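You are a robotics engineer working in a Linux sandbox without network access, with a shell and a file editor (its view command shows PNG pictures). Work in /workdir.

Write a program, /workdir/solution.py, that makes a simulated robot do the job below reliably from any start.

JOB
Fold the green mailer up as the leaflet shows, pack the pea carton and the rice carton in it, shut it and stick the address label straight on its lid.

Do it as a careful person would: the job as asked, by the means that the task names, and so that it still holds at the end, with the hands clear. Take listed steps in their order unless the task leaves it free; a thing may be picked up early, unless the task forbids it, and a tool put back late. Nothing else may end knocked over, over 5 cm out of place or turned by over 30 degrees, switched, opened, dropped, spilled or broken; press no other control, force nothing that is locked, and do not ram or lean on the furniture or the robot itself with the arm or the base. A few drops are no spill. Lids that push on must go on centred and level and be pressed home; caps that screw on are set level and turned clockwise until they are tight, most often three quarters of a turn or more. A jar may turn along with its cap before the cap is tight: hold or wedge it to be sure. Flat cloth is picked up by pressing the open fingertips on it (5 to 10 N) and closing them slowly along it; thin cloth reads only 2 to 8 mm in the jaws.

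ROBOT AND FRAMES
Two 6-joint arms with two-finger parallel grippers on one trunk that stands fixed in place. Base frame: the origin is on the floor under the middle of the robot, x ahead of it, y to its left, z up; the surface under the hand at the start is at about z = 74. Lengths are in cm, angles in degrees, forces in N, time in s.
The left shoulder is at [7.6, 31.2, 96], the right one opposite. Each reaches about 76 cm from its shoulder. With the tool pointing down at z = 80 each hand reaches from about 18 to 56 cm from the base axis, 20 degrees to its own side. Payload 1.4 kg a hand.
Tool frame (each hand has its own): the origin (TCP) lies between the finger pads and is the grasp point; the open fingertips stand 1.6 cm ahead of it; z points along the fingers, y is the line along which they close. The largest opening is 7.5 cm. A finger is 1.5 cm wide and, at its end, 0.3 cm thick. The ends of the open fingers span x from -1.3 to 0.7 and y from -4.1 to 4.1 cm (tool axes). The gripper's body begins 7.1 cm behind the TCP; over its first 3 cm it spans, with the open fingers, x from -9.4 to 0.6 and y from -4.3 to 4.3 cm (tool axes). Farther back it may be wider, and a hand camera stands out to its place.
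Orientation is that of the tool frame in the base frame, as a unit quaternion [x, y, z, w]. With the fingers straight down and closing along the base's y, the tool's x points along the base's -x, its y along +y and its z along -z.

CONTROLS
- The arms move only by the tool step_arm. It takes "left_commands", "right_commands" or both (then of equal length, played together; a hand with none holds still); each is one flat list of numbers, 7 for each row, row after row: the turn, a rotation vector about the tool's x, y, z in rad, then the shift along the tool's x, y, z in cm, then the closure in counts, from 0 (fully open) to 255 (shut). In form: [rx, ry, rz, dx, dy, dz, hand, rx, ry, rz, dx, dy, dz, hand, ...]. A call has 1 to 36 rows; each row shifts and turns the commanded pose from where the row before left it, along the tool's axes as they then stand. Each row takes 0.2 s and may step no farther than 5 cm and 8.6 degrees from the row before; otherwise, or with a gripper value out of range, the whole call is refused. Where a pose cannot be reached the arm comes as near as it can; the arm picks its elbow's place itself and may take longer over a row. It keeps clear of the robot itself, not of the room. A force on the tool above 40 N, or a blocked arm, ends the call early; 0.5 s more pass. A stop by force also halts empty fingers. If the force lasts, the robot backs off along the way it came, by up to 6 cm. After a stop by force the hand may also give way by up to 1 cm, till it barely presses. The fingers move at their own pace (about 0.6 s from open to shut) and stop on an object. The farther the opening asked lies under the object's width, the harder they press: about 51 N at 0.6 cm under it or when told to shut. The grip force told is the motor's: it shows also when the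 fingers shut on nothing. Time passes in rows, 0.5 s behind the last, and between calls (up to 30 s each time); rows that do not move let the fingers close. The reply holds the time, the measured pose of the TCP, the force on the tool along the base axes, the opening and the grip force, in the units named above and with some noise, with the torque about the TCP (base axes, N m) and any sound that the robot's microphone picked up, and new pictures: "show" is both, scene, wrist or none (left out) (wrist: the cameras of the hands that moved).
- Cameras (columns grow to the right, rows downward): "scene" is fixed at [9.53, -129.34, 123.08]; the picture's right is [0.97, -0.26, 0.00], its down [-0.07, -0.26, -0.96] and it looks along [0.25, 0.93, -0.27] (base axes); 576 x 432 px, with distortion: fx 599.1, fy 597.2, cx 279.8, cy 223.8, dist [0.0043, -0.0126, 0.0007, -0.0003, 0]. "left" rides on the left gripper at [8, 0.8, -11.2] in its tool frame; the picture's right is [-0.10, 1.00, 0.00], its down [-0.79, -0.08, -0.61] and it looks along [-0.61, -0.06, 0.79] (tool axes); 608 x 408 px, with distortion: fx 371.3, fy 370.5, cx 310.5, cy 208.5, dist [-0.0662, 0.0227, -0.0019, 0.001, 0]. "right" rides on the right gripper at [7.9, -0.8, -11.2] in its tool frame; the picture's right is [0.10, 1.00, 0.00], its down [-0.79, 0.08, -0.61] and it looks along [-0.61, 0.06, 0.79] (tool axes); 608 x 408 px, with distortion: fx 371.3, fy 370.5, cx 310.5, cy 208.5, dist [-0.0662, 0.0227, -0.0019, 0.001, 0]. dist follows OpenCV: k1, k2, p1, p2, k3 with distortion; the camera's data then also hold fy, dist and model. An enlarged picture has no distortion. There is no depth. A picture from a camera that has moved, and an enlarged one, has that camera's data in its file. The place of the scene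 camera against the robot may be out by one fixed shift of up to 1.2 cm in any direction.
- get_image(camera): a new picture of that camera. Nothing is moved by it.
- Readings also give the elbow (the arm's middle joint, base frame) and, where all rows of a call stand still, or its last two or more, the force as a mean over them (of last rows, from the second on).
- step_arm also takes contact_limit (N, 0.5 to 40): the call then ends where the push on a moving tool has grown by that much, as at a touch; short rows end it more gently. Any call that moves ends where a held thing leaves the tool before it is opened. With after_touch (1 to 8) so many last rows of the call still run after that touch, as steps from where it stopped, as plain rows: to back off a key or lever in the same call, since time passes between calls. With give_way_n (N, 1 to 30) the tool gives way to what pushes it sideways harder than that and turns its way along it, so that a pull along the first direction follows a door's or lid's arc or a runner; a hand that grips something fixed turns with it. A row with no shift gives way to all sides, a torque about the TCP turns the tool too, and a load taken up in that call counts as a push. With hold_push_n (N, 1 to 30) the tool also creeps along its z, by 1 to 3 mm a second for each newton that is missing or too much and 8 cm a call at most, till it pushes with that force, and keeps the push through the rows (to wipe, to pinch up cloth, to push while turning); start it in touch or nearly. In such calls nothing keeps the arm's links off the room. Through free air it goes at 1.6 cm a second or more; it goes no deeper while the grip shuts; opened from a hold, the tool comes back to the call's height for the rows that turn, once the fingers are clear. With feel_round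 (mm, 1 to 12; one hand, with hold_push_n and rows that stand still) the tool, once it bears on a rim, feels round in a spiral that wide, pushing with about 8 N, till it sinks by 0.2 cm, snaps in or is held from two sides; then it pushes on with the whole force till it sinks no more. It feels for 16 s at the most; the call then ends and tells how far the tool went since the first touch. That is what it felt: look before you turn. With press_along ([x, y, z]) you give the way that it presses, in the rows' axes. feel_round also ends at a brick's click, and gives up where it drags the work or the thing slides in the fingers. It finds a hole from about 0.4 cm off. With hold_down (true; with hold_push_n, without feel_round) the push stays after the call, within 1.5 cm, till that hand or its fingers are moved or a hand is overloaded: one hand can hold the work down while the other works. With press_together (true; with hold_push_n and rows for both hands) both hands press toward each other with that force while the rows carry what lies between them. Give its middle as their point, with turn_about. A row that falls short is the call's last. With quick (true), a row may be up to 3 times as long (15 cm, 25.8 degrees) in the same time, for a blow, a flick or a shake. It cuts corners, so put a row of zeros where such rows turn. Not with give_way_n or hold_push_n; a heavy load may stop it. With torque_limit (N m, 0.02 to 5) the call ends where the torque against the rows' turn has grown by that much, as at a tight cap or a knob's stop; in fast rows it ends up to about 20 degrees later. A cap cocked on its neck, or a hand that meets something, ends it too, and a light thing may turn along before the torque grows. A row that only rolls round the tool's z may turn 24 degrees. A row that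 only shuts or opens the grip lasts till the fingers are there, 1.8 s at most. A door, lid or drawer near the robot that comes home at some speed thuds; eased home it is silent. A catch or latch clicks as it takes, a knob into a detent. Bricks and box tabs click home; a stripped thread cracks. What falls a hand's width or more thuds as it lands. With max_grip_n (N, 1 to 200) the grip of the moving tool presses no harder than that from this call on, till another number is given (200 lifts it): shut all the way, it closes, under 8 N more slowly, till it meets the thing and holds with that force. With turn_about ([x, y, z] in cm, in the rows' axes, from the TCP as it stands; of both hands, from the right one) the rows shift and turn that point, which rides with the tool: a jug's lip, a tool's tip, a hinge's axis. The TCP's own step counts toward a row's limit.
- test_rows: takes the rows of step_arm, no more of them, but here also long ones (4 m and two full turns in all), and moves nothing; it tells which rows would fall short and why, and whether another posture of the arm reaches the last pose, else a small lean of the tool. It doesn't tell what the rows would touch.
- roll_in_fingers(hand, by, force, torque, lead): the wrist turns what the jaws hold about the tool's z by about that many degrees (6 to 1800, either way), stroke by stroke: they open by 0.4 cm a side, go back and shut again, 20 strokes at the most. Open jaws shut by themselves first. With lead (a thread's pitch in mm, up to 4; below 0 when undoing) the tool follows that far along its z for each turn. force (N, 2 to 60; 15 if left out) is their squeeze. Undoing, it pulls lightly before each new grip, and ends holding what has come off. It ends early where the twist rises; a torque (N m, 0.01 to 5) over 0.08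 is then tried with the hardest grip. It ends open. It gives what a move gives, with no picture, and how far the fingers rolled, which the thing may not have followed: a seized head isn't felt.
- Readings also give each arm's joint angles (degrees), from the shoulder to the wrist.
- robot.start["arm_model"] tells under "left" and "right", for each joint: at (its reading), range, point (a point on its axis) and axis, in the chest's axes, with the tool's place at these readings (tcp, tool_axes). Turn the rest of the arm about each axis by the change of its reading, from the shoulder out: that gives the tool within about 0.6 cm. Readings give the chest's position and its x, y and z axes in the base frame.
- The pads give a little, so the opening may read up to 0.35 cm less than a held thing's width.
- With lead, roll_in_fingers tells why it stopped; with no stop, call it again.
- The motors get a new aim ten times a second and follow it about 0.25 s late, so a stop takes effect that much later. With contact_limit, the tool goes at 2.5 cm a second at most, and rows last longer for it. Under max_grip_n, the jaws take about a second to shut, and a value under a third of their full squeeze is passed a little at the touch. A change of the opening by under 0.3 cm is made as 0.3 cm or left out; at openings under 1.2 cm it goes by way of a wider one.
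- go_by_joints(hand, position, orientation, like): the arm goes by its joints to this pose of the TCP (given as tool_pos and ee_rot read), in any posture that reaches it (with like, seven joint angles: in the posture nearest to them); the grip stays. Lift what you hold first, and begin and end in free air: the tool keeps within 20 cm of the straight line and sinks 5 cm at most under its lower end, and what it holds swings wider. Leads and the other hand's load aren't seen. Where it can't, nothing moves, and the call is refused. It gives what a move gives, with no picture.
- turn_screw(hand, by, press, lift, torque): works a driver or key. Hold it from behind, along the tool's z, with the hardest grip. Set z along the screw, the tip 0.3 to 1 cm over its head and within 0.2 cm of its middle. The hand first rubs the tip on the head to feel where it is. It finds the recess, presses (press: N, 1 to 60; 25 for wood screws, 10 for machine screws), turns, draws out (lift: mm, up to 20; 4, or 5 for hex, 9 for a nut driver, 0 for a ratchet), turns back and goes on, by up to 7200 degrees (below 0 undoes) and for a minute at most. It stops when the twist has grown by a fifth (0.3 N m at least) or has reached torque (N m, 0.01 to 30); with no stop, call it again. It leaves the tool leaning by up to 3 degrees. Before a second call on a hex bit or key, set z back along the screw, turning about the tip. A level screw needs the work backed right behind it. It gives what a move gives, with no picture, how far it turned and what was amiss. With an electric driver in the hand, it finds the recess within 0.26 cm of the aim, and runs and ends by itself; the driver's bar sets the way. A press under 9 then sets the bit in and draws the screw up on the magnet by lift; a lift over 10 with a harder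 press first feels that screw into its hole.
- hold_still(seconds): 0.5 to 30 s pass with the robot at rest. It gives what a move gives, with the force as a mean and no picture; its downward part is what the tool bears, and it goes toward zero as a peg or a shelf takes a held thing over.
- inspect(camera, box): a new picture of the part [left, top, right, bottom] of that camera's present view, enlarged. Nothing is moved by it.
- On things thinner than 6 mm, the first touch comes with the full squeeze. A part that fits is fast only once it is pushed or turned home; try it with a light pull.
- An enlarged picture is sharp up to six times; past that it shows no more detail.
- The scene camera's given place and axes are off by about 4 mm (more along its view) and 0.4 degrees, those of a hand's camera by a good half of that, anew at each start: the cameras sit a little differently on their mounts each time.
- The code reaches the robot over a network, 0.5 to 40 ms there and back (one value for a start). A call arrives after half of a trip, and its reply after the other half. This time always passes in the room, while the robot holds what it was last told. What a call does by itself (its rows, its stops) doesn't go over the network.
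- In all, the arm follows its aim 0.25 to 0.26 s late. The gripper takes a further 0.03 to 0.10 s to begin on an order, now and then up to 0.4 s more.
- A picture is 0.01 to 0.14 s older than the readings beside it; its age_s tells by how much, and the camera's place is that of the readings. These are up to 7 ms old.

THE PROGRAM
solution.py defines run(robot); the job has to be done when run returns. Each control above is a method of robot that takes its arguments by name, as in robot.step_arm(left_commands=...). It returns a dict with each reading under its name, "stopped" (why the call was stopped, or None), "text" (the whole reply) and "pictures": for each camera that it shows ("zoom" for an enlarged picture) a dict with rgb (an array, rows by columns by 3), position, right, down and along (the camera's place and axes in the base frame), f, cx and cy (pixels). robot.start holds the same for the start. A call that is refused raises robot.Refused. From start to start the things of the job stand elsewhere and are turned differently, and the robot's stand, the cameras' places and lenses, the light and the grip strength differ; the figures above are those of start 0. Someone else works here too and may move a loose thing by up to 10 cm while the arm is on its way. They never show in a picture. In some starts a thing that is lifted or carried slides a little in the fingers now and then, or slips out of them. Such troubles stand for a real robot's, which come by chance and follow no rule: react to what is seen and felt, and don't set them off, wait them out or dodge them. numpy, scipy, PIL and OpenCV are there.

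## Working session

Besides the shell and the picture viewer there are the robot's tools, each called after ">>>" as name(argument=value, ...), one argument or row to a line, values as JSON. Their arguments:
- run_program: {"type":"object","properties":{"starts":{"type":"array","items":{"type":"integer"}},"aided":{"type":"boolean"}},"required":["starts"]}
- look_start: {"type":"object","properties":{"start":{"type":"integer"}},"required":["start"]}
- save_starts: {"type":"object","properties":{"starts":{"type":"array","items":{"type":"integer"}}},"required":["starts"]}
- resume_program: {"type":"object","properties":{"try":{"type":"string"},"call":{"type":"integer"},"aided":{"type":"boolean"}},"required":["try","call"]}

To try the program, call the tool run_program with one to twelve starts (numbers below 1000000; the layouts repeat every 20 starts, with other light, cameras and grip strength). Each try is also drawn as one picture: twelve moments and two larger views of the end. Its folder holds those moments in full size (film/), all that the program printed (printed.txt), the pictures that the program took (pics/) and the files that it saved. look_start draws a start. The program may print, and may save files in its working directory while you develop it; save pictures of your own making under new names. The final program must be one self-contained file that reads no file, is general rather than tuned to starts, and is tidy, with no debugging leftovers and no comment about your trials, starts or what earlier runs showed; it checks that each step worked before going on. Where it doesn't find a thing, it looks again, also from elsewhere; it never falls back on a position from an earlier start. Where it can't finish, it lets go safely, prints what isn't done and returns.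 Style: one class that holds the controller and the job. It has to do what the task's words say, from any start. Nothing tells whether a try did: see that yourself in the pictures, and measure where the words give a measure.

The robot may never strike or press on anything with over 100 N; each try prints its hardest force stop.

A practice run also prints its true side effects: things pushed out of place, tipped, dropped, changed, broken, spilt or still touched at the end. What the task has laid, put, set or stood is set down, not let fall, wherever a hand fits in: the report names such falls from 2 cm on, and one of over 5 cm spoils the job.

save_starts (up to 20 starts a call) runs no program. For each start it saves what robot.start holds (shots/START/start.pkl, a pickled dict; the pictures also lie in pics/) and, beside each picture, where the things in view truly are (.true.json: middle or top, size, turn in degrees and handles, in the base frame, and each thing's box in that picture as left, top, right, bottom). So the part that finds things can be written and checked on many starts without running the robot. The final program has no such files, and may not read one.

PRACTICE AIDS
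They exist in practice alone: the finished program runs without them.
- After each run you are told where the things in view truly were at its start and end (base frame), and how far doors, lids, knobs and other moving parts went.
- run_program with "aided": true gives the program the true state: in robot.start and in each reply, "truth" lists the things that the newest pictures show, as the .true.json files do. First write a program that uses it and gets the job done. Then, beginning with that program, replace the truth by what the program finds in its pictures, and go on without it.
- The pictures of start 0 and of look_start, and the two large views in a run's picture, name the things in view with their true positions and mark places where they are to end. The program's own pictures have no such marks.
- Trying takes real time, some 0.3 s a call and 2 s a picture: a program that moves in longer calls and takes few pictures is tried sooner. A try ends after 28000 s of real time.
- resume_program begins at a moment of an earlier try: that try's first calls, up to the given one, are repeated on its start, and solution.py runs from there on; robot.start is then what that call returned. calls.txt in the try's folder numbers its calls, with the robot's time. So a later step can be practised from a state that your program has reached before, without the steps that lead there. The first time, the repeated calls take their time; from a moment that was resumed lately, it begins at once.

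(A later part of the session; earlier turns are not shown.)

View /tmp/a.jpg

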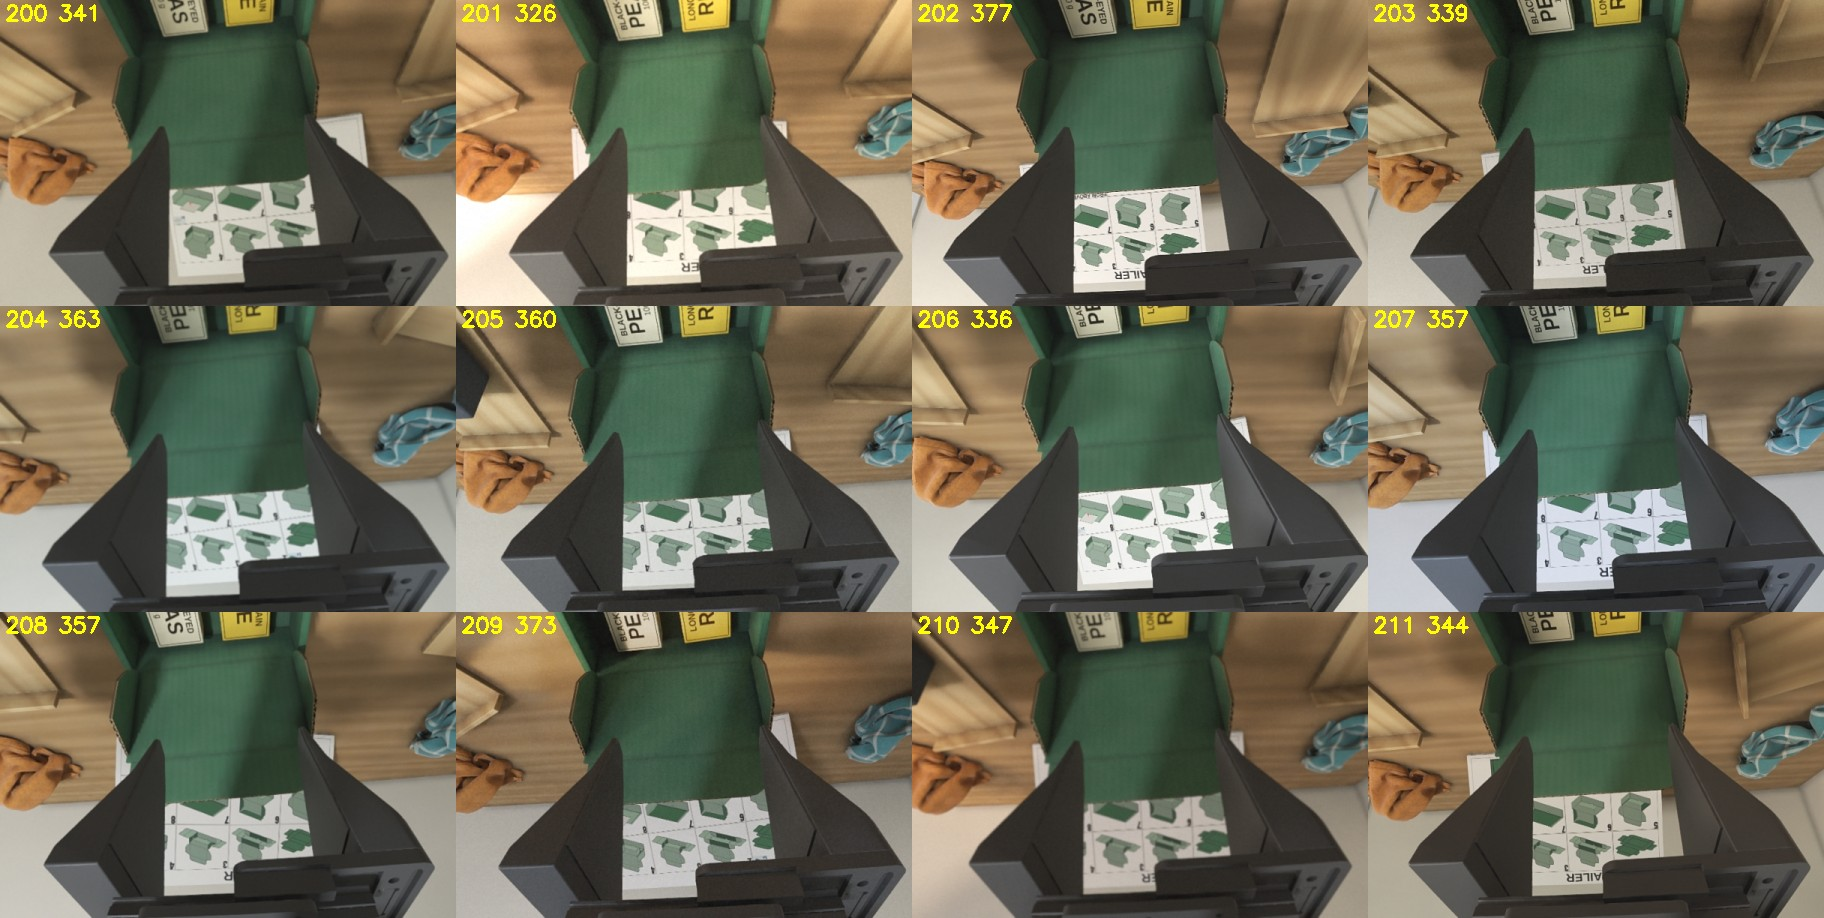

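View /tmp/b.jpg

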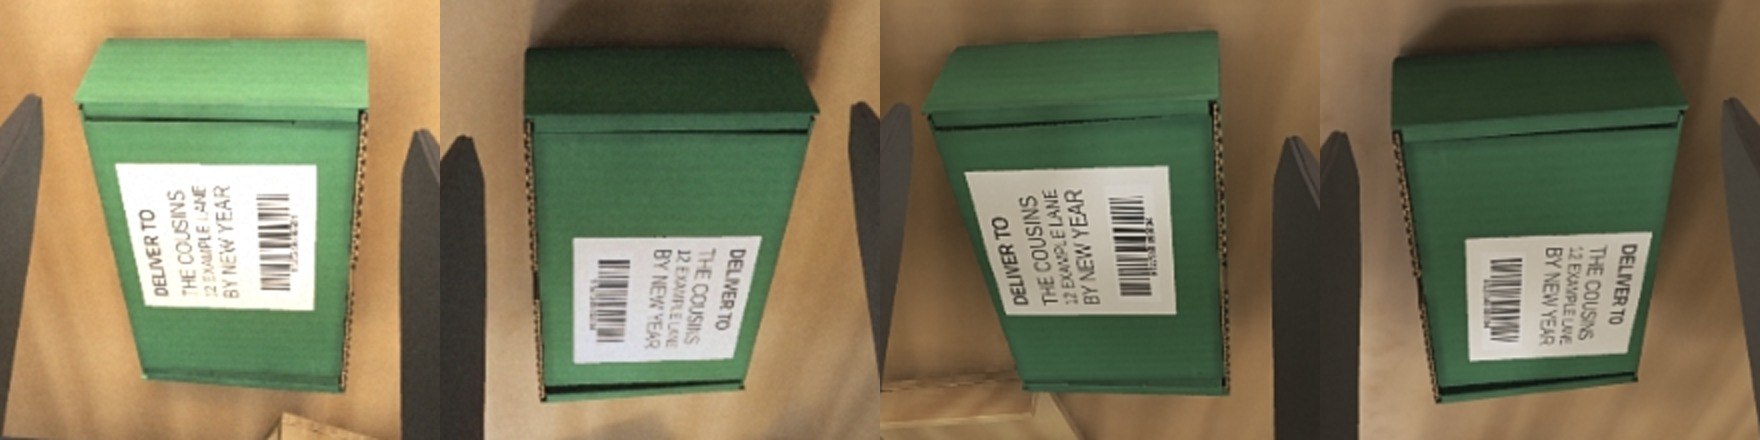

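```bash
cd /workdir; ls pics | head -30; grep -n "hinge = " -B3 -A3 src/e_pack.py
```

```text
388-        if not self.peeled:
389-            return False
390-        v, forward, inward, origin = self.peeled
391:        hinge = vec(-1.4, -2, LID_TOP)
392-        # A hand that leans far to the side is kept steeper, so that its wrist clears the feeder.
393-        flattest = max(forward + 13 - max(inward - 27, 0), 38)
394-        forward = min(range(flattest, 35, -5), key=lambda angle: -0.05 * angle + sum(
```

```bash
cd /workdir; cat src/a_head.py src/b_ctrl.py
```

```text
"""Fold the green mailer up, pack the two cartons in it, shut it and stick the label on its lid.

Lengths are in cm, angles in degrees and forces in N. Most moves are given in the mailer's frame:
the origin lies on the table under the middle of its base, u points to the lid and v to the left.
They are written for the right hand and are mirrored for the left one.
"""
import re

import cv2
import numpy as np
from scipy.spatial.transform import Rotation

HANDS = ('left', 'right')
TABLE = 74.0
MIRROR = np.diag([1.0, -1.0, 1.0])

# The six joints: stiffness in N m/rad, the friction and the sag that a command has to lead by,
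# and the most that they may turn in a row: in free air, and where the tip has to keep to its path.
JOINTS = [0, 1, 3, 4, 5, 6]
STIFFNESS = np.array([70, 75, 80, 11, 11, 10.0])
FRICTION = np.radians([0.21, 0.6, 0.5, 0.32, 0.38, 0.32])
SAG = np.radians([0, 0.05, -0.22, 0, 0, 0])
PACE = np.radians([[8, 8, 9, 13, 13, 15], [5, 4, 5, 10, 10, 12]])
# With its elbow bent by less than this, an arm swings on for a while after a move.
STRETCHED = np.radians(60)

# The calibration: for each arm six joint zeros, its camera's mount and the tool's shift in the home
# posture; then the scene camera's pose. These are their spreads before anything is seen.
HOME = np.radians([0, 28, 82, 70, 90, 0])
SLOT = {'left': 0, 'right': 15, 'scene': 30}
SPREAD = np.array(2 * [0.6, 0.7, 0.8, 3, 1.8, 3, 0.2, 0.2, 0.2, 0.25, 0.25, 0.25, 0.15, 0.15, 0.15]
                  + [0.8, 0.8, 0.8, 0.4, 0.4, 0.4])

CARD_COLOUR = np.array([79.0, 117.0, 89.0])
CARTON = (9.5, 5.4, 2.8)
FEEDER_TOP = 8.4
LID_TOP = 5.6


def vec(*values):
    return np.array(values, float)


def sind(angle):
    return np.sin(np.radians(angle))


def cosd(angle):
    return np.cos(np.radians(angle))


def turn(axis, angle):
    """Matrix of a turn about a unit axis."""
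    x, y, z = axis
    cross = np.array([[0, -z, y], [z, 0, -x], [-y, x, 0]], float)
    return np.eye(3) + sind(angle) * cross + (1 - cosd(angle)) * cross @ cross


def rx(angle):
    return turn((1, 0, 0), angle)


def ry(angle):
    return turn((0, 1, 0), angle)


def rz(angle):
    return turn((0, 0, 1), angle)


def spin(degrees):
    """Matrix of a rotation vector in degrees."""
    size = np.linalg.norm(degrees)
    return turn(degrees / size, size) if size > 1e-9 else np.eye(3)


def rotvec(matrix):
    """Rotation vector of a matrix, in radians."""
    sine = vec(matrix[2, 1] - matrix[1, 2], matrix[0, 2] - matrix[2, 0], matrix[1, 0] - matrix[0, 1]) / 2
    size = np.linalg.norm(sine)
    if size < 1e-4:
        return Rotation.from_matrix(matrix).as_rotvec()
    return sine * np.arctan2(size, (np.trace(matrix) - 1) / 2) / size


def lean(forward=0.0, inward=0.0, yaw=0.0):
    """A hand that points down, turned by yaw (0: it closes along v), then tilted in and forward."""
    return ry(-forward) @ rx(inward) @ rz(yaw) @ np.diag([-1.0, 1.0, -1.0])


def via(point, axes, width=0.0, finger=0, rows=1, force=(0, 0, 0), tip=1.6):
    """A waypoint for the middle of the fingertips, or for the pad of the finger at tool y = +-1."""
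    return dict(point=vec(*point), axes=axes, width=width, rows=rows, force=vec(*force),
                offset=vec(0, finger * width / 2, tip))


def face(outline):
    """The corners of a flat outline, points along its rim and the rim's direction at each."""
    corners = np.array([(u, v, 0) for u, v in outline], float)
    if np.cross(corners, np.roll(corners, -1, 0)).sum() < 0:
        corners = corners[::-1]
    points, along = [], []
    for a, b in zip(corners, np.roll(corners, -1, 0)):
        length = np.linalg.norm(b - a)
        count = max(1, round(length / 0.7))
        points += [a + (b - a) * (i + 0.5) / count for i in range(count)]
        along += [(b - a) / length] * count
    return corners, np.array(points), np.array(along)


def rectangle(u0, u1, v0, v1):
    return [(u0, v0), (u1, v0), (u1, v1), (u0, v1)]


def blank():
    """The mailer's panels, lying flat: name -> (parent, point on the crease, its axis, face)."""
    def both_halves(half):
        return face(half + [(u, -v) for u, v in half[::-1]])

    panels = {
        'base': (None, vec(6.15, 0, 0), (0, 1, 0), face(rectangle(-6.15, 6.15, -10.3, 10.3))),
        'front': ('base', vec(-6.15, 0, 0), (0, 1, 0),
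                  both_halves([(-10.45, 0.4), (-10.8, 0.9), (-11.48, 1.15), (-11.48, 10), (-6.15, 10)])),
        'back': ('base', vec(6.15, 0, 0), (0, -1, 0), face(rectangle(6.15, 11.5, -10, 10))),
        'lid': ('back', vec(11.5, 0, 0), (0, -1, 0), face(rectangle(11.5, 23.5, -9.3, 9.3))),
        'flap': ('lid', vec(23.5, 0, 0), (0, -1, 0),
                 both_halves([(28.15, 6.65), (27.42, 8.2), (26.1, 8.75), (23.5, 8.78)]))}
    ear = [(6.45, 10), (11.26, 10), (11.05, 13.3), (9.7, 15.78), (6.5, 15.79)]
    wing = [(11.82, 9.3), (22.8, 9.3), (21.26, 13.6), (16.76, 13.6), (14.15, 12.27), (12.36, 10.73)]
    for side, sign in (('left ', 1), ('right ', -1)):
        for name, parent, crease, outline in (
                ('back ear', 'back', 10, ear),
                ('front ear', 'front', 10, [(-u, v) for u, v in ear]),
                ('wall', 'base', 10.3, rectangle(-6.2, 6.2, 10.3, 15.7)),
                ('top', side + 'wall', 15.7, rectangle(-5.87, 5.87, 15.7, 16.3)),
                ('inner', side + 'top', 16.3, [(-5.86, 16.3), (5.86, 16.3), (5.58, 21.5), (-5.58, 21.5)]),
                ('wing', 'lid', 9.3, wing)):
            panels[side + name] = (parent, vec(0, sign * crease, 0), (sign, 0, 0),
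                                   face([(u, sign * v) for u, v in outline]))
    return panels


PANELS = blank()
CARTON_FACES = [(axes, offset, face(rectangle(-a / 2, a / 2, -b / 2, b / 2))) for axes, offset, a, b in (
    (np.eye(3), vec(0, 0, CARTON[2] / 2), CARTON[0], CARTON[1]),
    (rx(90), vec(0, CARTON[1] / 2, 0), CARTON[0], CARTON[2]),
    (rx(90), vec(0, -CARTON[1] / 2, 0), CARTON[0], CARTON[2]),
    (ry(90), vec(CARTON[0] / 2, 0, 0), CARTON[2], CARTON[1]),
    (ry(90), vec(-CARTON[0] / 2, 0, 0), CARTON[2], CARTON[1]))]
CONTENTS_FACE = face(rectangle(-5.2, 5.4, -7.8, 7.8))
# The label's origin is the middle of the line where its loose end bends.
LABEL_FACE = face(rectangle(0, 6.15, -5, 5))
LABEL_END = face(rectangle(-3.05, 0, -5, 5))

# Outlines of what stands beside the blank: round the label's origin, and round the middle of the two cartons.
FEEDER, FEEDER_BOARD = rectangle(-0.75, 11.25, -6, 6), rectangle(-5.85, 26.15, -8.5, 8.5)
GOODS_BOARD, GOODS_LIP = rectangle(-16, 16, -8.5, 8.5), rectangle(15, 16, -8.5, 8.5)
# How far out along v the blank and the hands go, over u: at the height of a board, of its lip and of the feeder.
SWEEP_LOW = (-14, -9, -5, 5, 9, 14), (16, 21.6, 23.3, 23.3, 21.6, 16)
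SWEEP_MIDDLE = (-22, -14, -9, 1, 5, 14), (16, 23, 26, 26, 24.6, 16)
SWEEP_HIGH = (-24, -12, 16, 24), (20, 26.8, 26.8, 20)

# A twist about this axis of the label peels it off the feeder.
TWIST_AXIS = vec(0.63, 0.454, -0.63)
# Where a finger can dip beside the label's loose end, if there is no room in front of it.
BESIDE = (-3.3, -7.5)

# Where a hand waits: with its camera over the mailer, or out of the other hand's way.
PARK = via((-3, -19, 19), lean(8, 5, 80), 7.5)
ASIDE = via((-4, -25, 17), lean(10, 16, 75), 7.5)
# How a hand stands that presses on a packed carton.
HOLDING = lean(18, 24, 80)


class MailerJob:
    """The controller of both arms, the vision and the steps of the job."""

    def __init__(self, robot):
        self.robot = robot
        self.reading = robot.start
        self.chain = {hand: self.read_chain(hand) for hand in HANDS}
        self.calibration = np.zeros(len(SPREAD))
        self.covariance = np.diag(SPREAD ** 2)
        self.gain = {camera: np.ones(3) for camera in SLOT}
        self.scene = robot.start['pictures']['scene']
        self.mailer = dict(x=42.0, y=0.0, z=0.15, yaw=0.0)
        self.loose = {}
        self.found = {}
        self.edge = None
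        self.carrying = None
        self.peeled = None
        self.flap_firmness = 1.0
        self.heard = ''
        self.work, self.other = 'right', 'left'
        self.set_frame(self.mailer)
        self.aim, self.sent, self.joints, self.lead, self.friction, self.last = {}, {}, {}, {}, {}, {}
        self.unsure = set()
        for hand in HANDS:
            self.restart(hand)

    # ------------------------------------------------------------------ kinematics

    def read_chain(self, hand):
        model, chest = self.robot.start['arm_model'][hand], vec(*self.robot.start['chest position'])
        axes = np.array(model['axis'], float)[JOINTS]
        return dict(at=np.radians(model['at'])[JOINTS], range=np.radians(model['range'])[JOINTS],
                    points=np.array(model['point'])[JOINTS] + chest, tcp=chest + model['tcp'],
                    axes=axes / np.linalg.norm(axes, axis=1)[:, None],
                    tool=Rotation.from_matrix(np.array(model['tool_axes']).T).as_matrix())

    def forward(self, hand, joints):
        """The tool's place and axes, and a point and the axis of each joint."""
        chain = self.chain[hand]
        turned, shift, points, axes = np.eye(3), np.zeros(3), [], []
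        for point, axis, angle in zip(chain['points'], chain['axes'], np.degrees(joints - chain['at'])):
            points.append(turned @ point + shift)
            axes.append(turned @ axis)
            step = turn(axis, angle)
            shift = shift + turned @ (point - step @ point)
            turned = turned @ step
        return turned @ chain['tcp'] + shift, turned @ chain['tool'], np.array(points), np.array(axes)

    def inverse(self, hand, place, tool, joints, lead=0.0):
        """Joints that come nearest to a pose, and how far short they fall in cm and in degrees."""
        limits = self.chain[hand]['range'] + (self.zeros(hand) - lead)[:, None]
        low = limits[:, 0] + np.radians([3, 3, 26, 2.5, 3, 3])
        high = limits[:, 1] - np.radians([3, 3, 3, 2.5, 3, 3])
        joints, place = np.clip(joints, low, high), place - self.shift(hand)
        for _ in range(30):
            at, axes, points, joint_axes = self.forward(hand, joints)
            error = np.r_[place - at, 6 * rotvec(tool @ axes.T)]
            jacobian = np.vstack([np.cross(joint_axes, at - points).T, 6 * joint_axes.T])
            damping = (0.2 + 12 * min(np.linalg.norm(error), 1)) * np.eye(6)
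            for _ in range(2):
                step = np.linalg.solve(jacobian.T @ jacobian + damping, jacobian.T @ error)
                blocked = ((joints <= low) & (step < 0)) | ((joints >= high) & (step > 0))
                if not blocked.any():
                    break
                jacobian[:, blocked] = 0
            size = np.abs(step).max()
            joints = np.clip(joints + step * 0.3 / max(size, 0.3), low, high)
            if size < 2e-3:
                break
        return joints, np.linalg.norm(error[:3]), np.degrees(np.linalg.norm(error[3:]) / 6)

    def shortfall(self, hand, waypoint):
        """How badly the arm misses a waypoint, and the joints that it would take."""
        goal = self.in_base(hand, waypoint)
        way = goal['place'] - self.chain[hand]['points'][0]
        joints = np.r_[np.arctan2(way[1], way[0]) * self.chain[hand]['axes'][0][2], HOME[1:]]
        for _ in range(4):
            joints, cm, degrees = self.inverse(hand, goal['place'], goal['axes'], joints)
        return cm + degrees / 3, joints

    def zeros(self, hand):
        return np.radians(self.calibration[SLOT[hand]:SLOT[hand] + 6])

    def shift(self, hand):
        """What has to be added to the tool's place that the true joints give."""
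        drift = self.forward(hand, HOME + self.zeros(hand))[0] - self.forward(hand, HOME)[0]
        return self.calibration[SLOT[hand] + 12:SLOT[hand] + 15] - drift

    def slopes(self, hand, joints):
        """How the tool shifts, in cm, and turns for a degree at each joint."""
        tcp, _, points, axes = self.forward(hand, joints + self.zeros(hand))
        return np.vstack([np.radians(np.cross(axes, tcp - points)).T, axes.T])

    def read_joints(self, hand):
        return np.radians(self.reading[hand + '_joint angles'])[JOINTS]

    def read_pose(self, hand):
        return vec(*self.reading[hand + '_tool_pos']), Rotation.from_quat(self.reading[hand + '_ee_rot']).as_matrix()

    def pose(self, hand):
        """Where the tool truly is: its reading, corrected by the calibration."""
        place, axes = self.read_pose(hand)
        read = self.forward(hand, self.read_joints(hand))
        true = self.forward(hand, self.read_joints(hand) + self.zeros(hand))
        return place + true[0] - read[0] + self.shift(hand), true[1] @ read[1].T @ axes

    # ------------------------------------------------------------------ motion

    def set_frame(self, thing, z=0.0):
        self.origin, self.axes = vec(thing['x'], thing['y'], TABLE + z), rz(thing['yaw'])

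    def use(self, hand):
        self.work, self.other = hand, HANDS[hand == 'left']

    def in_base(self, hand, waypoint):
        if 'place' in waypoint:
            return waypoint
        side = MIRROR if hand == 'left' else np.eye(3)
        axes, offset = self.axes @ side @ waypoint['axes'] @ side, side @ waypoint['offset']
        return dict(waypoint, axes=axes, offset=offset, force=self.axes @ side @ waypoint['force'],
                    place=self.origin + self.axes @ side @ waypoint['point'] - axes @ offset)

    def local(self, hand, point):
        """A point of the base frame in the terms of this hand's waypoints."""
        return (MIRROR if hand == 'left' else np.eye(3)) @ self.axes.T @ (point - self.origin)

    def tip(self, hand=None):
        """Where the point of the hand is that its last waypoint was given for."""
        hand = hand or self.work
        place, axes = self.pose(hand)
        return self.local(hand, place + axes @ self.aim[hand]['offset'])

    def width(self, hand=None):
        return self.reading[(hand or self.work) + '_width']

    def restart(self, hand, sent=None):
        """Plan on from where the hand stands."""
        place, axes = self.pose(hand)
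        before = self.aim.get(hand, dict(width=self.width(hand), offset=vec(0, 0, 1.6)))
        self.aim[hand] = dict(before, place=place, axes=axes, force=np.zeros(3), rows=1)
        self.sent[hand] = sent or self.read_pose(hand)
        self.joints[hand] = self.last[hand] = self.read_joints(hand) + self.zeros(hand)
        self.lead[hand], self.friction[hand] = np.zeros(6), np.zeros(6)
        self.unsure.add(hand)

    def command(self, hand, goal):
        """The pose to ask for so that the soft arm comes to the goal and pushes with its force."""
        joints = self.inverse(hand, goal['place'], goal['axes'], self.joints[hand], self.lead[hand])[0]
        place, axes, points, joint_axes = self.forward(hand, joints)
        levers = np.cross(joint_axes, place + axes @ goal['offset'] - points)
        spring = levers @ goal['force'] / 100 / STIFFNESS
        spring /= max(1, np.linalg.norm(spring @ levers) / 8.5, np.linalg.norm(spring @ joint_axes) / 0.26)
        self.friction[hand] = np.clip(self.friction[hand] + (joints + spring - self.last[hand]) / 0.007, -1, 1)
        self.joints[hand], self.last[hand] = joints, joints + spring
        self.lead[hand] = spring + self.friction[hand] * FRICTION + SAG
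        return self.forward(hand, joints + self.lead[hand] - self.zeros(hand))[:2]

    def plan(self, ways):
        """Rows for each hand, and the waypoint that each row leads to."""
        rows, leads_to = {hand: [] for hand in ways}, []
        for index in range(max(len(way) for way in ways.values())):
            count, legs = 1, {}
            for hand, way in ways.items():
                start, end = self.aim[hand], way[min(index, len(way) - 1)]
                twist = np.degrees(rotvec(start['axes'].T @ end['axes']))
                legs[hand], self.aim[hand] = (start, end, twist), end
                shift = end['place'] - start['place']
                lands = (end['place'] + end['axes'] @ end['offset'])[2] < TABLE + 1.3
                count = int(np.ceil(max(count, end['rows'] if index < len(way) else 1, np.linalg.norm(twist) / 7,
                                        np.linalg.norm(shift) / 3, -shift[2] * lands / 0.7,
                                        np.linalg.norm(end['force'] - start['force']) / 5)))
            for part in np.arange(1, count + 1) / count:
                steps, before = {}, dict(self.last)
                for hand, (start, end, twist) in legs.items():
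                    goal = {key: start[key] + part * (end[key] - start[key])
                            for key in ('place', 'width', 'offset', 'force')}
                    place, axes = self.command(hand, dict(goal, axes=start['axes'] @ spin(part * twist)))
                    steps[hand] = (place - self.sent[hand][0], rotvec(self.sent[hand][1].T @ axes),
                                   round(255 * (1 - np.clip(goal['width'], 0, 7.5) / 7.5)))
                split = 1
                for hand, (shift, twist, _) in steps.items():
                    turned = abs(self.last[hand] - before[hand]) / PACE[int(legs[hand][1]['rows'] > 1)]
                    needed = max(np.linalg.norm(shift) / 4.8, np.linalg.norm(twist) / 0.145, *turned)
                    split = max(split, 1 + int(needed))
                leads_to += [index] * split
                for hand, (shift, twist, closure) in steps.items():
                    for _ in range(split):
                        place, axes = self.sent[hand]
                        rows[hand].append([*twist / split, *axes.T @ shift / split, closure])
                        self.sent[hand] = place + shift / split, axes @ spin(np.degrees(twist / split))
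        return rows, leads_to

    def move(self, work=(), other=(), grip=None, resumed=0, **named):
        """Take the hands through their waypoints together.

        After a jolt a hand that holds the work presses again, a little less, and the move goes on more
        slowly. Raises RuntimeError where that doesn't help.
        """
        named = {**named, **{hand: way for hand, way in ((self.work, work), (self.other, other)) if way}}
        ways = {hand: [self.in_base(hand, point) for point in way] for hand, way in named.items()}
        rows, leads_to = self.plan(ways)
        for first in range(0, len(leads_to), 36):
            order = {hand + '_commands': np.ravel(rows[hand][first:first + 36]).tolist() for hand in ways}
            self.reading = self.robot.step_arm(show='none', **order, **({'max_grip_n': grip} if grip else {}))
            self.heard += self.reading['text']
            stopped = self.reading['stopped']
            short = re.search(r'out of reach.*?row (\d+)', self.reading['text'])
            if not stopped and not short:
                continue
            holding = {hand: self.aim[hand] for hand in HANDS if hand not in ways}
            row = short if not stopped else re.search(r'row (\d+)', stopped)
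            row = min(first + (int(row.group(1)) - 1 if row else 0), len(leads_to) - 1)
            for hand in ways:
                self.restart(hand)
                self.aim[hand]['width'] = 7.5 * (1 - rows[hand][row][6] / 255)
            for hand in holding if stopped else ():
                self.restart(hand)
            if resumed > 2 or stopped and ('blocked' in stopped or 'left the tool' in stopped and self.carrying):
                raise RuntimeError(stopped or 'a pose is out of reach')
            for hand, aim in holding.items():
                if stopped and aim['force'].any():
                    self.move(resumed=resumed + 1, **{hand: [dict(aim, rows=5, force=0.85 * aim['force'])]})
            index = leads_to[row] + (not stopped)
            if index <= leads_to[-1]:
                rest = {hand: way[min(index, len(way) - 1):] for hand, way in ways.items()}
                self.move(grip=grip, resumed=resumed + 1,
                          **{hand: [dict(way[0], rows=way[0]['rows'] + 2)] + way[1:] for hand, way in rest.items()})
            return

    def is_free(self, hand, way):
        """Whether the robot finds that the arm can pass the waypoints without meeting itself."""
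        rows, (place, axes) = [], self.sent[hand]
        for point in way:
            goal, tool = self.forward(hand, self.shortfall(hand, point)[1] - self.zeros(hand))[:2]
            rows += [*rotvec(axes.T @ tool), *axes.T @ (goal - place), 0]
            place, axes = goal, tool
        return 'would meet' not in self.robot.test_rows(**{hand + '_commands': [float(x) for x in rows]})['text']

    def both(self, way):
        self.move(left=way, right=way)

    def wait(self, seconds):
        self.reading = self.robot.hold_still(seconds=seconds)

    def go_freely(self, hand, place, axes, joints):
        """Let the robot find its own way through free air to a pose, in a posture like the given one."""
        try:
            self.reading = self.robot.go_by_joints(
                hand=hand, position=place.tolist(), orientation=Rotation.from_matrix(axes).as_quat().tolist(),
                like=np.insert(np.degrees(joints), 2, 0).tolist())
        except self.robot.Refused:
            return
        if self.reading['stopped']:
            self.restart(hand)
        else:
            self.restart(hand, (place, axes))
            self.unsure.discard(hand)

    def resync(self):
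        """In free air, give each hand whose commanded pose is in doubt an absolute one."""
        for hand in sorted(self.unsure):
            place, axes = self.read_pose(hand)
            self.go_freely(hand, place + vec(0, 0, 0.5), axes, self.read_joints(hand))

    def rise(self, hand, height=14.0, back=0.0, width=None):
        """Waypoints that take the push off a hand, draw it back along its fingers and lift it."""
        place, axes = self.pose(hand)
        here = dict(self.aim[hand], place=place, axes=axes, force=np.zeros(3), rows=3)
        here['width'] = here['width'] if width is None else width
        place = place - back * axes[:, 2] + vec(0, 0, 1.5)
        high = vec(place[0], place[1], max(place[2], TABLE + height))
        return [here, dict(here, place=place, rows=2), dict(here, place=high, rows=1)]

    def park(self):
        """Take both hands up beside the mailer, from where their cameras see it."""
        x, y, yaw = (self.mailer[key] for key in ('x', 'y', 'yaw'))
        self.set_frame(dict(x=np.clip(x, 36, 44), y=np.clip(y, -12, 12), yaw=np.clip(yaw, -8, 8)))
        self.both([PARK])
        self.resync()
        self.set_frame(self.mailer)

    def retreat(self):
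        """Let go of whatever is pinched and get clear of the work."""
        self.carrying = None
        for attempt in range(3):
            try:
                self.move(grip=200, **{hand: self.rise(hand, 19, 4, min(7.5, self.width(hand) + 1.5))
                                       for hand in HANDS})
                self.park()
                return
            except (RuntimeError, self.robot.Refused):
                for hand, side in zip(HANDS, (1, -1)):
                    self.restart(hand)
                    if attempt and self.pose(hand)[0][2] > TABLE + 14:
                        self.go_freely(hand, vec(32, side * 30, TABLE + 24), lean(), HOME)

    def press(self, hand, point, axes, force, above=9.0):
        """Come down on a point with shut fingers and keep pushing on it."""
        point = vec(*point)
        self.move(**{hand: [via(point + (0, 0, above), axes), via(point + (0, 0, 2), axes)]})
        self.move(**{hand: [via(point, axes, rows=3), via(point, axes, rows=5, force=(0, 0, -force))]})
```

>>> run_program(
  starts=[212,213,214,215,216,217,218,219,222,228,232,244],
)

```text
start 212: the program ran to its end; ended at 801 s after 372 calls; force stops 0; side effects: none; picture: runs/119_start212/film.png
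truly, at the start (base frame, cm): green mailer middle [47.8, -8.0, 74.1], turned -114.0 degrees; pea carton middle [52.0, 28.8, 76.3], turned -85.0 degrees; green mailer inside top [48.2, -8.2, 74.3], turned -114.0 degrees; rice carton middle [63.0, 29.1, 76.3], turned -92.0 degrees; address label middle [48.2, -39.6, 82.4], turned -85.0 degrees; green mailer left front ear middle [45.0, 7.1, 74.1], turned to -0.0 degrees (shut 90.0, open 0.0); green mailer right front ear middle [34.8, -16.1, 74.1], turned to -0.0 degrees (shut 90.0, open 0.0); green mailer front wall middle [39.8, -4.5, 74.1], turned to 0.0 degrees (shut 90.0, open 0.0); green mailer right outer wall middle [42.6, -19.9, 74.1], turned to 0.0 degrees (shut 90.0, open 0.0); green mailer right wall top middle [41.4, -22.6, 74.1], turned to 0.0 degrees (shut 90.0, open 0.0); green mailer right inner wall middle [40.2, -25.3, 74.1], turned to 0.0 degrees (shut 90.0, open 0.0); green mailer left outer wall middle [53.1, 3.9, 74.1], turned to 0.0 degrees (shut 90.0, open 0.0); green mailer left wall top middle [54.3, 6.6, 74.1], turned to 0.0 degrees (shut 90.0, open 0.0); green mailer left inner wall middle [55.5, 9.3, 74.1], turned to 0.0 degrees (shut 90.0, open 0.0); green mailer right back ear middle [50.6, -23.1, 74.1], turned to 0.0 degrees (shut 90.0, open 0.0); green mailer back wall middle [55.9, -11.6, 74.1], turned to -0.0 degrees (shut 90.0, open 0.0)
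truly, at the end (base frame, cm): green mailer middle [43.1, -3.7, 74.1], turned -91.0 degrees; address label middle [44.5, -6.2, 79.5], turned -93.0 degrees; green mailer right wall top middle [42.9, -13.7, 79.5], turned to 90.0 degrees (shut 90.0, open 0.0); green mailer left wall top middle [43.3, 6.3, 79.5], turned to 86.4 degrees (shut 90.0, open 0.0); green mailer right outer wall middle [42.9, -14.1, 76.8], turned to 89.5 degrees (shut 90.0, open 0.0); green mailer right lid wing middle [42.9, -12.8, 77.3], turned to 92.7 degrees (shut 90.0, open 0.0); green mailer right inner wall middle [42.9, -13.4, 76.8], turned to 89.2 degrees (shut 90.0, open 0.0); green mailer left outer wall middle [43.3, 6.6, 76.8], turned to 89.5 degrees (shut 90.0, open 0.0); green mailer left lid wing middle [43.2, 5.5, 77.3], turned to 90.9 degrees (shut 90.0, open 0.0); green mailer left inner wall middle [43.3, 5.9, 76.9], turned to 92.8 degrees (shut 90.0, open 0.0); green mailer lid middle [43.2, -3.7, 79.2], turned to 91.2 degrees (shut 90.0, open 0.0); label feeder middle [51.9, -39.3, 78.6], turned -85.0 degrees; green mailer front wall middle [36.9, -3.6, 76.8], turned to 89.4 degrees (shut 90.0, open 0.0); green mailer tuck flap middle [37.2, -3.6, 76.7], turned to 88.3 degrees (shut 90.0, open 0.0); green mailer back wall middle [49.2, -3.8, 76.8], turned to 91.0 degrees (shut 90.0, open 0.0); parcel goods board middle [57.5, 29.0, 75.9], turned -88.0 degrees
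truly, parts that move: green mailer left front ear turns from 90 (shut) to 0 (open) degrees: -0 at the start, -20.3 to 145.9 on the way, 89.5 at the end; green mailer right front ear turns from 90 (shut) to 0 (open) degrees: -0 at the start, -20.3 to 149.7 on the way, 89.5 at the end; green mailer front wall turns from 90 (shut) to 0 (open) degrees: 0 at the start, 0 to 143.4 on the way, 89.4 at the end; green mailer right outer wall turns from 90 (shut) to 0 (open) degrees: 0 at the start, -0.1 to 90.5 on the way, 89.5 at the end; green mailer right wall top turns from 90 (shut) to 0 (open) degrees: 0 at the start, -0.2 to 99.4 on the way, 90 at the end; green mailer right inner wall turns from 90 (shut) to 0 (open) degrees: 0 at the start, -1.4 to 109.3 on the way, 89.2 at the end; green mailer left outer wall turns from 90 (shut) to 0 (open) degrees: 0 at the start, 0 to 90.5 on the way, 89.5 at the end; green mailer left wall top turns from 90 (shut) to 0 (open) degrees: 0 at the start, -0.2 to 99.1 on the way, 86.4 at the end

start 213: the program ran to its end; ended at 817 s after 374 calls; force stops 0; side effects: none; picture: runs/119_start213/film.png
truly, at the start (base frame, cm): green mailer middle [43.7, -0.7, 74.1], turned -87.0 degrees; pea carton middle [46.2, 50.0, 76.3], turned 139.0 degrees; green mailer inside top [44.1, -0.7, 74.3], turned -87.0 degrees; rice carton middle [38.6, 42.1, 76.3], turned 132.0 degrees; address label middle [36.0, -38.4, 82.4], turned -79.0 degrees; label feeder middle [39.6, -37.7, 78.6], turned -79.0 degrees; green mailer left front ear middle [34.4, 11.6, 74.1], turned to -0.0 degrees (shut 90.0, open 0.0); green mailer left inner wall middle [42.8, 18.2, 74.1], turned to 0.0 degrees (shut 90.0, open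 0.0); green mailer left wall top middle [42.9, 15.3, 74.1], turned to 0.0 degrees (shut 90.0, open 0.0); green mailer left outer wall middle [43.1, 12.3, 74.1], turned to 0.0 degrees (shut 90.0, open 0.0); parcel label board middle [44.4, -36.7, 75.9], turned -79.0 degrees; green mailer left back ear middle [51.8, 12.4, 74.1], turned to 0.0 degrees (shut 90.0, open 0.0); green mailer front wall middle [34.9, -1.1, 74.1], turned to 0.0 degrees (shut 90.0, open 0.0); parcel goods board middle [42.4, 46.0, 75.9], turned 136.0 degrees; green mailer right inner wall middle [44.5, -19.6, 74.1], turned to 0.0 degrees (shut 90.0, open 0.0); green mailer back wall middle [52.5, -0.3, 74.1], turned to -0.0 degrees (shut 90.0, open 0.0)
truly, at the end (base frame, cm): address label middle [43.3, -5.8, 79.5], turned -90.0 degrees; green mailer left wall top middle [42.6, 6.2, 79.5], turned to 90.2 degrees (shut 90.0, open 0.0); green mailer right wall top middle [42.6, -13.8, 79.5], turned to 90.1 degrees (shut 90.0, open 0.0); green mailer left outer wall middle [42.6, 6.6, 76.8], turned to 89.5 degrees (shut 90.0, open 0.0); green mailer left lid wing middle [42.6, 5.4, 77.3], turned to 90.0 degrees (shut 90.0, open 0.0); green mailer left inner wall middle [42.6, 5.8, 76.8], turned to 89.0 degrees (shut 90.0, open 0.0); green mailer right outer wall middle [42.6, -14.2, 76.8], turned to 89.5 degrees (shut 90.0, open 0.0); green mailer right lid wing middle [42.5, -12.9, 77.3], turned to 93.0 degrees (shut 90.0, open 0.0); green mailer right inner wall middle [42.6, -13.4, 76.8], turned to 89.2 degrees (shut 90.0, open 0.0); label feeder middle [39.6, -37.7, 78.6], turned -79.0 degrees; green mailer lid middle [42.7, -3.8, 79.2], turned to 91.1 degrees (shut 90.0, open 0.0);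 parcel label board middle [44.4, -36.7, 75.9], turned -79.0 degrees; green mailer front wall middle [36.4, -3.8, 76.8], turned to 89.4 degrees (shut 90.0, open 0.0); green mailer tuck flap middle [36.7, -3.8, 76.7], turned to 88.4 degrees (shut 90.0, open 0.0); green mailer back wall middle [48.7, -3.8, 76.8], turned to 91.1 degrees (shut 90.0, open 0.0); parcel goods board middle [42.4, 46.0, 75.9], turned 136.0 degrees
truly, parts that move: green mailer left front ear turns from 90 (shut) to 0 (open) degrees: -0 at the start, -21.8 to 147 on the way, 89.5 at the end; green mailer left inner wall turns from 90 (shut) to 0 (open) degrees: 0 at the start, -1 to 108.3 on the way, 89 at the end; green mailer left wall top turns from 90 (shut) to 0 (open) degrees: 0 at the start, -0.2 to 99.1 on the way, 90.2 at the end; green mailer left outer wall turns from 90 (shut) to 0 (open) degrees: 0 at the start, 0 to 90.5 on the way, 89.5 at the end; green mailer left back ear turns from 90 (shut) to 0 (open) degrees: 0 at the start, -38.7 to 148.3 on the way, 89.5 at the end; green mailer front wall turns from 90 (shut) to 0 (open) degrees: 0 at the start, 0 to 143.9 on the way, 89.4 at the end; green mailer right inner wall turns from 90 (shut) to 0 (open) degrees: 0 at the start, -2.7 to 111.6 on the way, 89.2 at the end; green mailer back wall turns from 90 (shut) to 0 (open) degrees: -0 at the start, -0 to 159.4 on the way, 91.1 at the end

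start 214: the program ran to its end; ended at 816 s after 368 calls; force stops 0; side effects: none; picture: runs/119_start214/film.png
truly, at the start (base frame, cm): green mailer middle [36.1, 15.1, 74.1], turned -122.0 degrees; pea carton middle [40.0, 56.7, 76.3], turned 157.0 degrees; green mailer inside top [36.4, 14.9, 74.3], turned -122.0 degrees; rice carton middle [35.1, 46.8, 76.3], turned 150.0 degrees; address label middle [31.7, -35.3, 82.4], turned -71.0 degrees; green mailer right wall top middle [27.6, 1.6, 74.1], turned to 0.0 degrees (shut 90.0, open 0.0); green mailer right inner wall middle [26.0, -0.9, 74.1], turned to 0.0 degrees (shut 90.0, open 0.0); green mailer right outer wall middle [29.2, 4.1, 74.1], turned to 0.0 degrees (shut 90.0, open 0.0); green mailer right back ear middle [36.7, -0.2, 74.1], turned to 0.0 degrees (shut 90.0, open 0.0); green mailer right front ear middle [22.0, 9.0, 74.1], turned to -0.0 degrees (shut 90.0, open 0.0); green mailer right lid wing middle [45.1, -3.7, 74.1], turned to 0.0 degrees (shut 90.0, open 0.0); green mailer back wall middle [43.5, 10.5, 74.1], turned to -0.0 degrees (shut 90.0, open 0.0); green mailer front wall middle [28.6, 19.8, 74.1], turned to 0.0 degrees (shut 90.0, open 0.0); green mailer left front ear middle [35.4, 30.5, 74.1], turned to -0.0 degrees (shut 90.0, open 0.0); green mailer lid middle [50.9, 5.9, 74.1], turned to -0.0 degrees (shut 90.0, open 0.0); green mailer left outer wall middle [42.9, 26.2, 74.1], turned to 0.0 degrees (shut 90.0, open 0.0)
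truly, at the end (base frame, cm): green mailer middle [41.5, 0.6, 74.1], turned -88.0 degrees; address label middle [42.6, -1.6, 79.4], turned -89.0 degrees; green mailer left wall top middle [41.1, 10.6, 79.5], turned to 82.1 degrees (shut 90.0, open 0.0); green mailer right wall top middle [41.9, -9.4, 79.5], turned to 88.4 degrees (shut 90.0, open 0.0); green mailer left outer wall middle [41.1, 10.9, 76.8], turned to 89.5 degrees (shut 90.0, open 0.0); green mailer left lid wing middle [41.1, 9.7, 77.3], turned to 91.3 degrees (shut 90.0, open 0.0); green mailer right outer wall middle [42.0, -9.7, 76.8], turned to 89.5 degrees (shut 90.0, open 0.0); green mailer left inner wall middle [41.1, 10.2, 76.9], turned to 97.1 degrees (shut 90.0, open 0.0); green mailer right lid wing middle [41.8, -8.6, 77.3], turned to 91.1 degrees (shut 90.0, open 0.0); green mailer right inner wall middle [41.9, -9.0, 76.9], turned to 90.8 degrees (shut 90.0, open 0.0); label feeder middle [35.2, -34.1, 78.6], turned -71.0 degrees; parcel label board middle [39.8, -32.5, 75.9], turned -71.0 degrees; green mailer lid middle [41.6, 0.6, 79.2], turned to 91.2 degrees (shut 90.0, open 0.0); green mailer front wall middle [35.3, 0.3, 76.8], turned to 89.4 degrees (shut 90.0, open 0.0); green mailer tuck flap middle [35.7, 0.4, 76.7], turned to 88.3 degrees (shut 90.0, open 0.0); green mailer back wall middle [47.6, 0.9, 76.8], turned to 91.0 degrees (shut 90.0, open 0.0)
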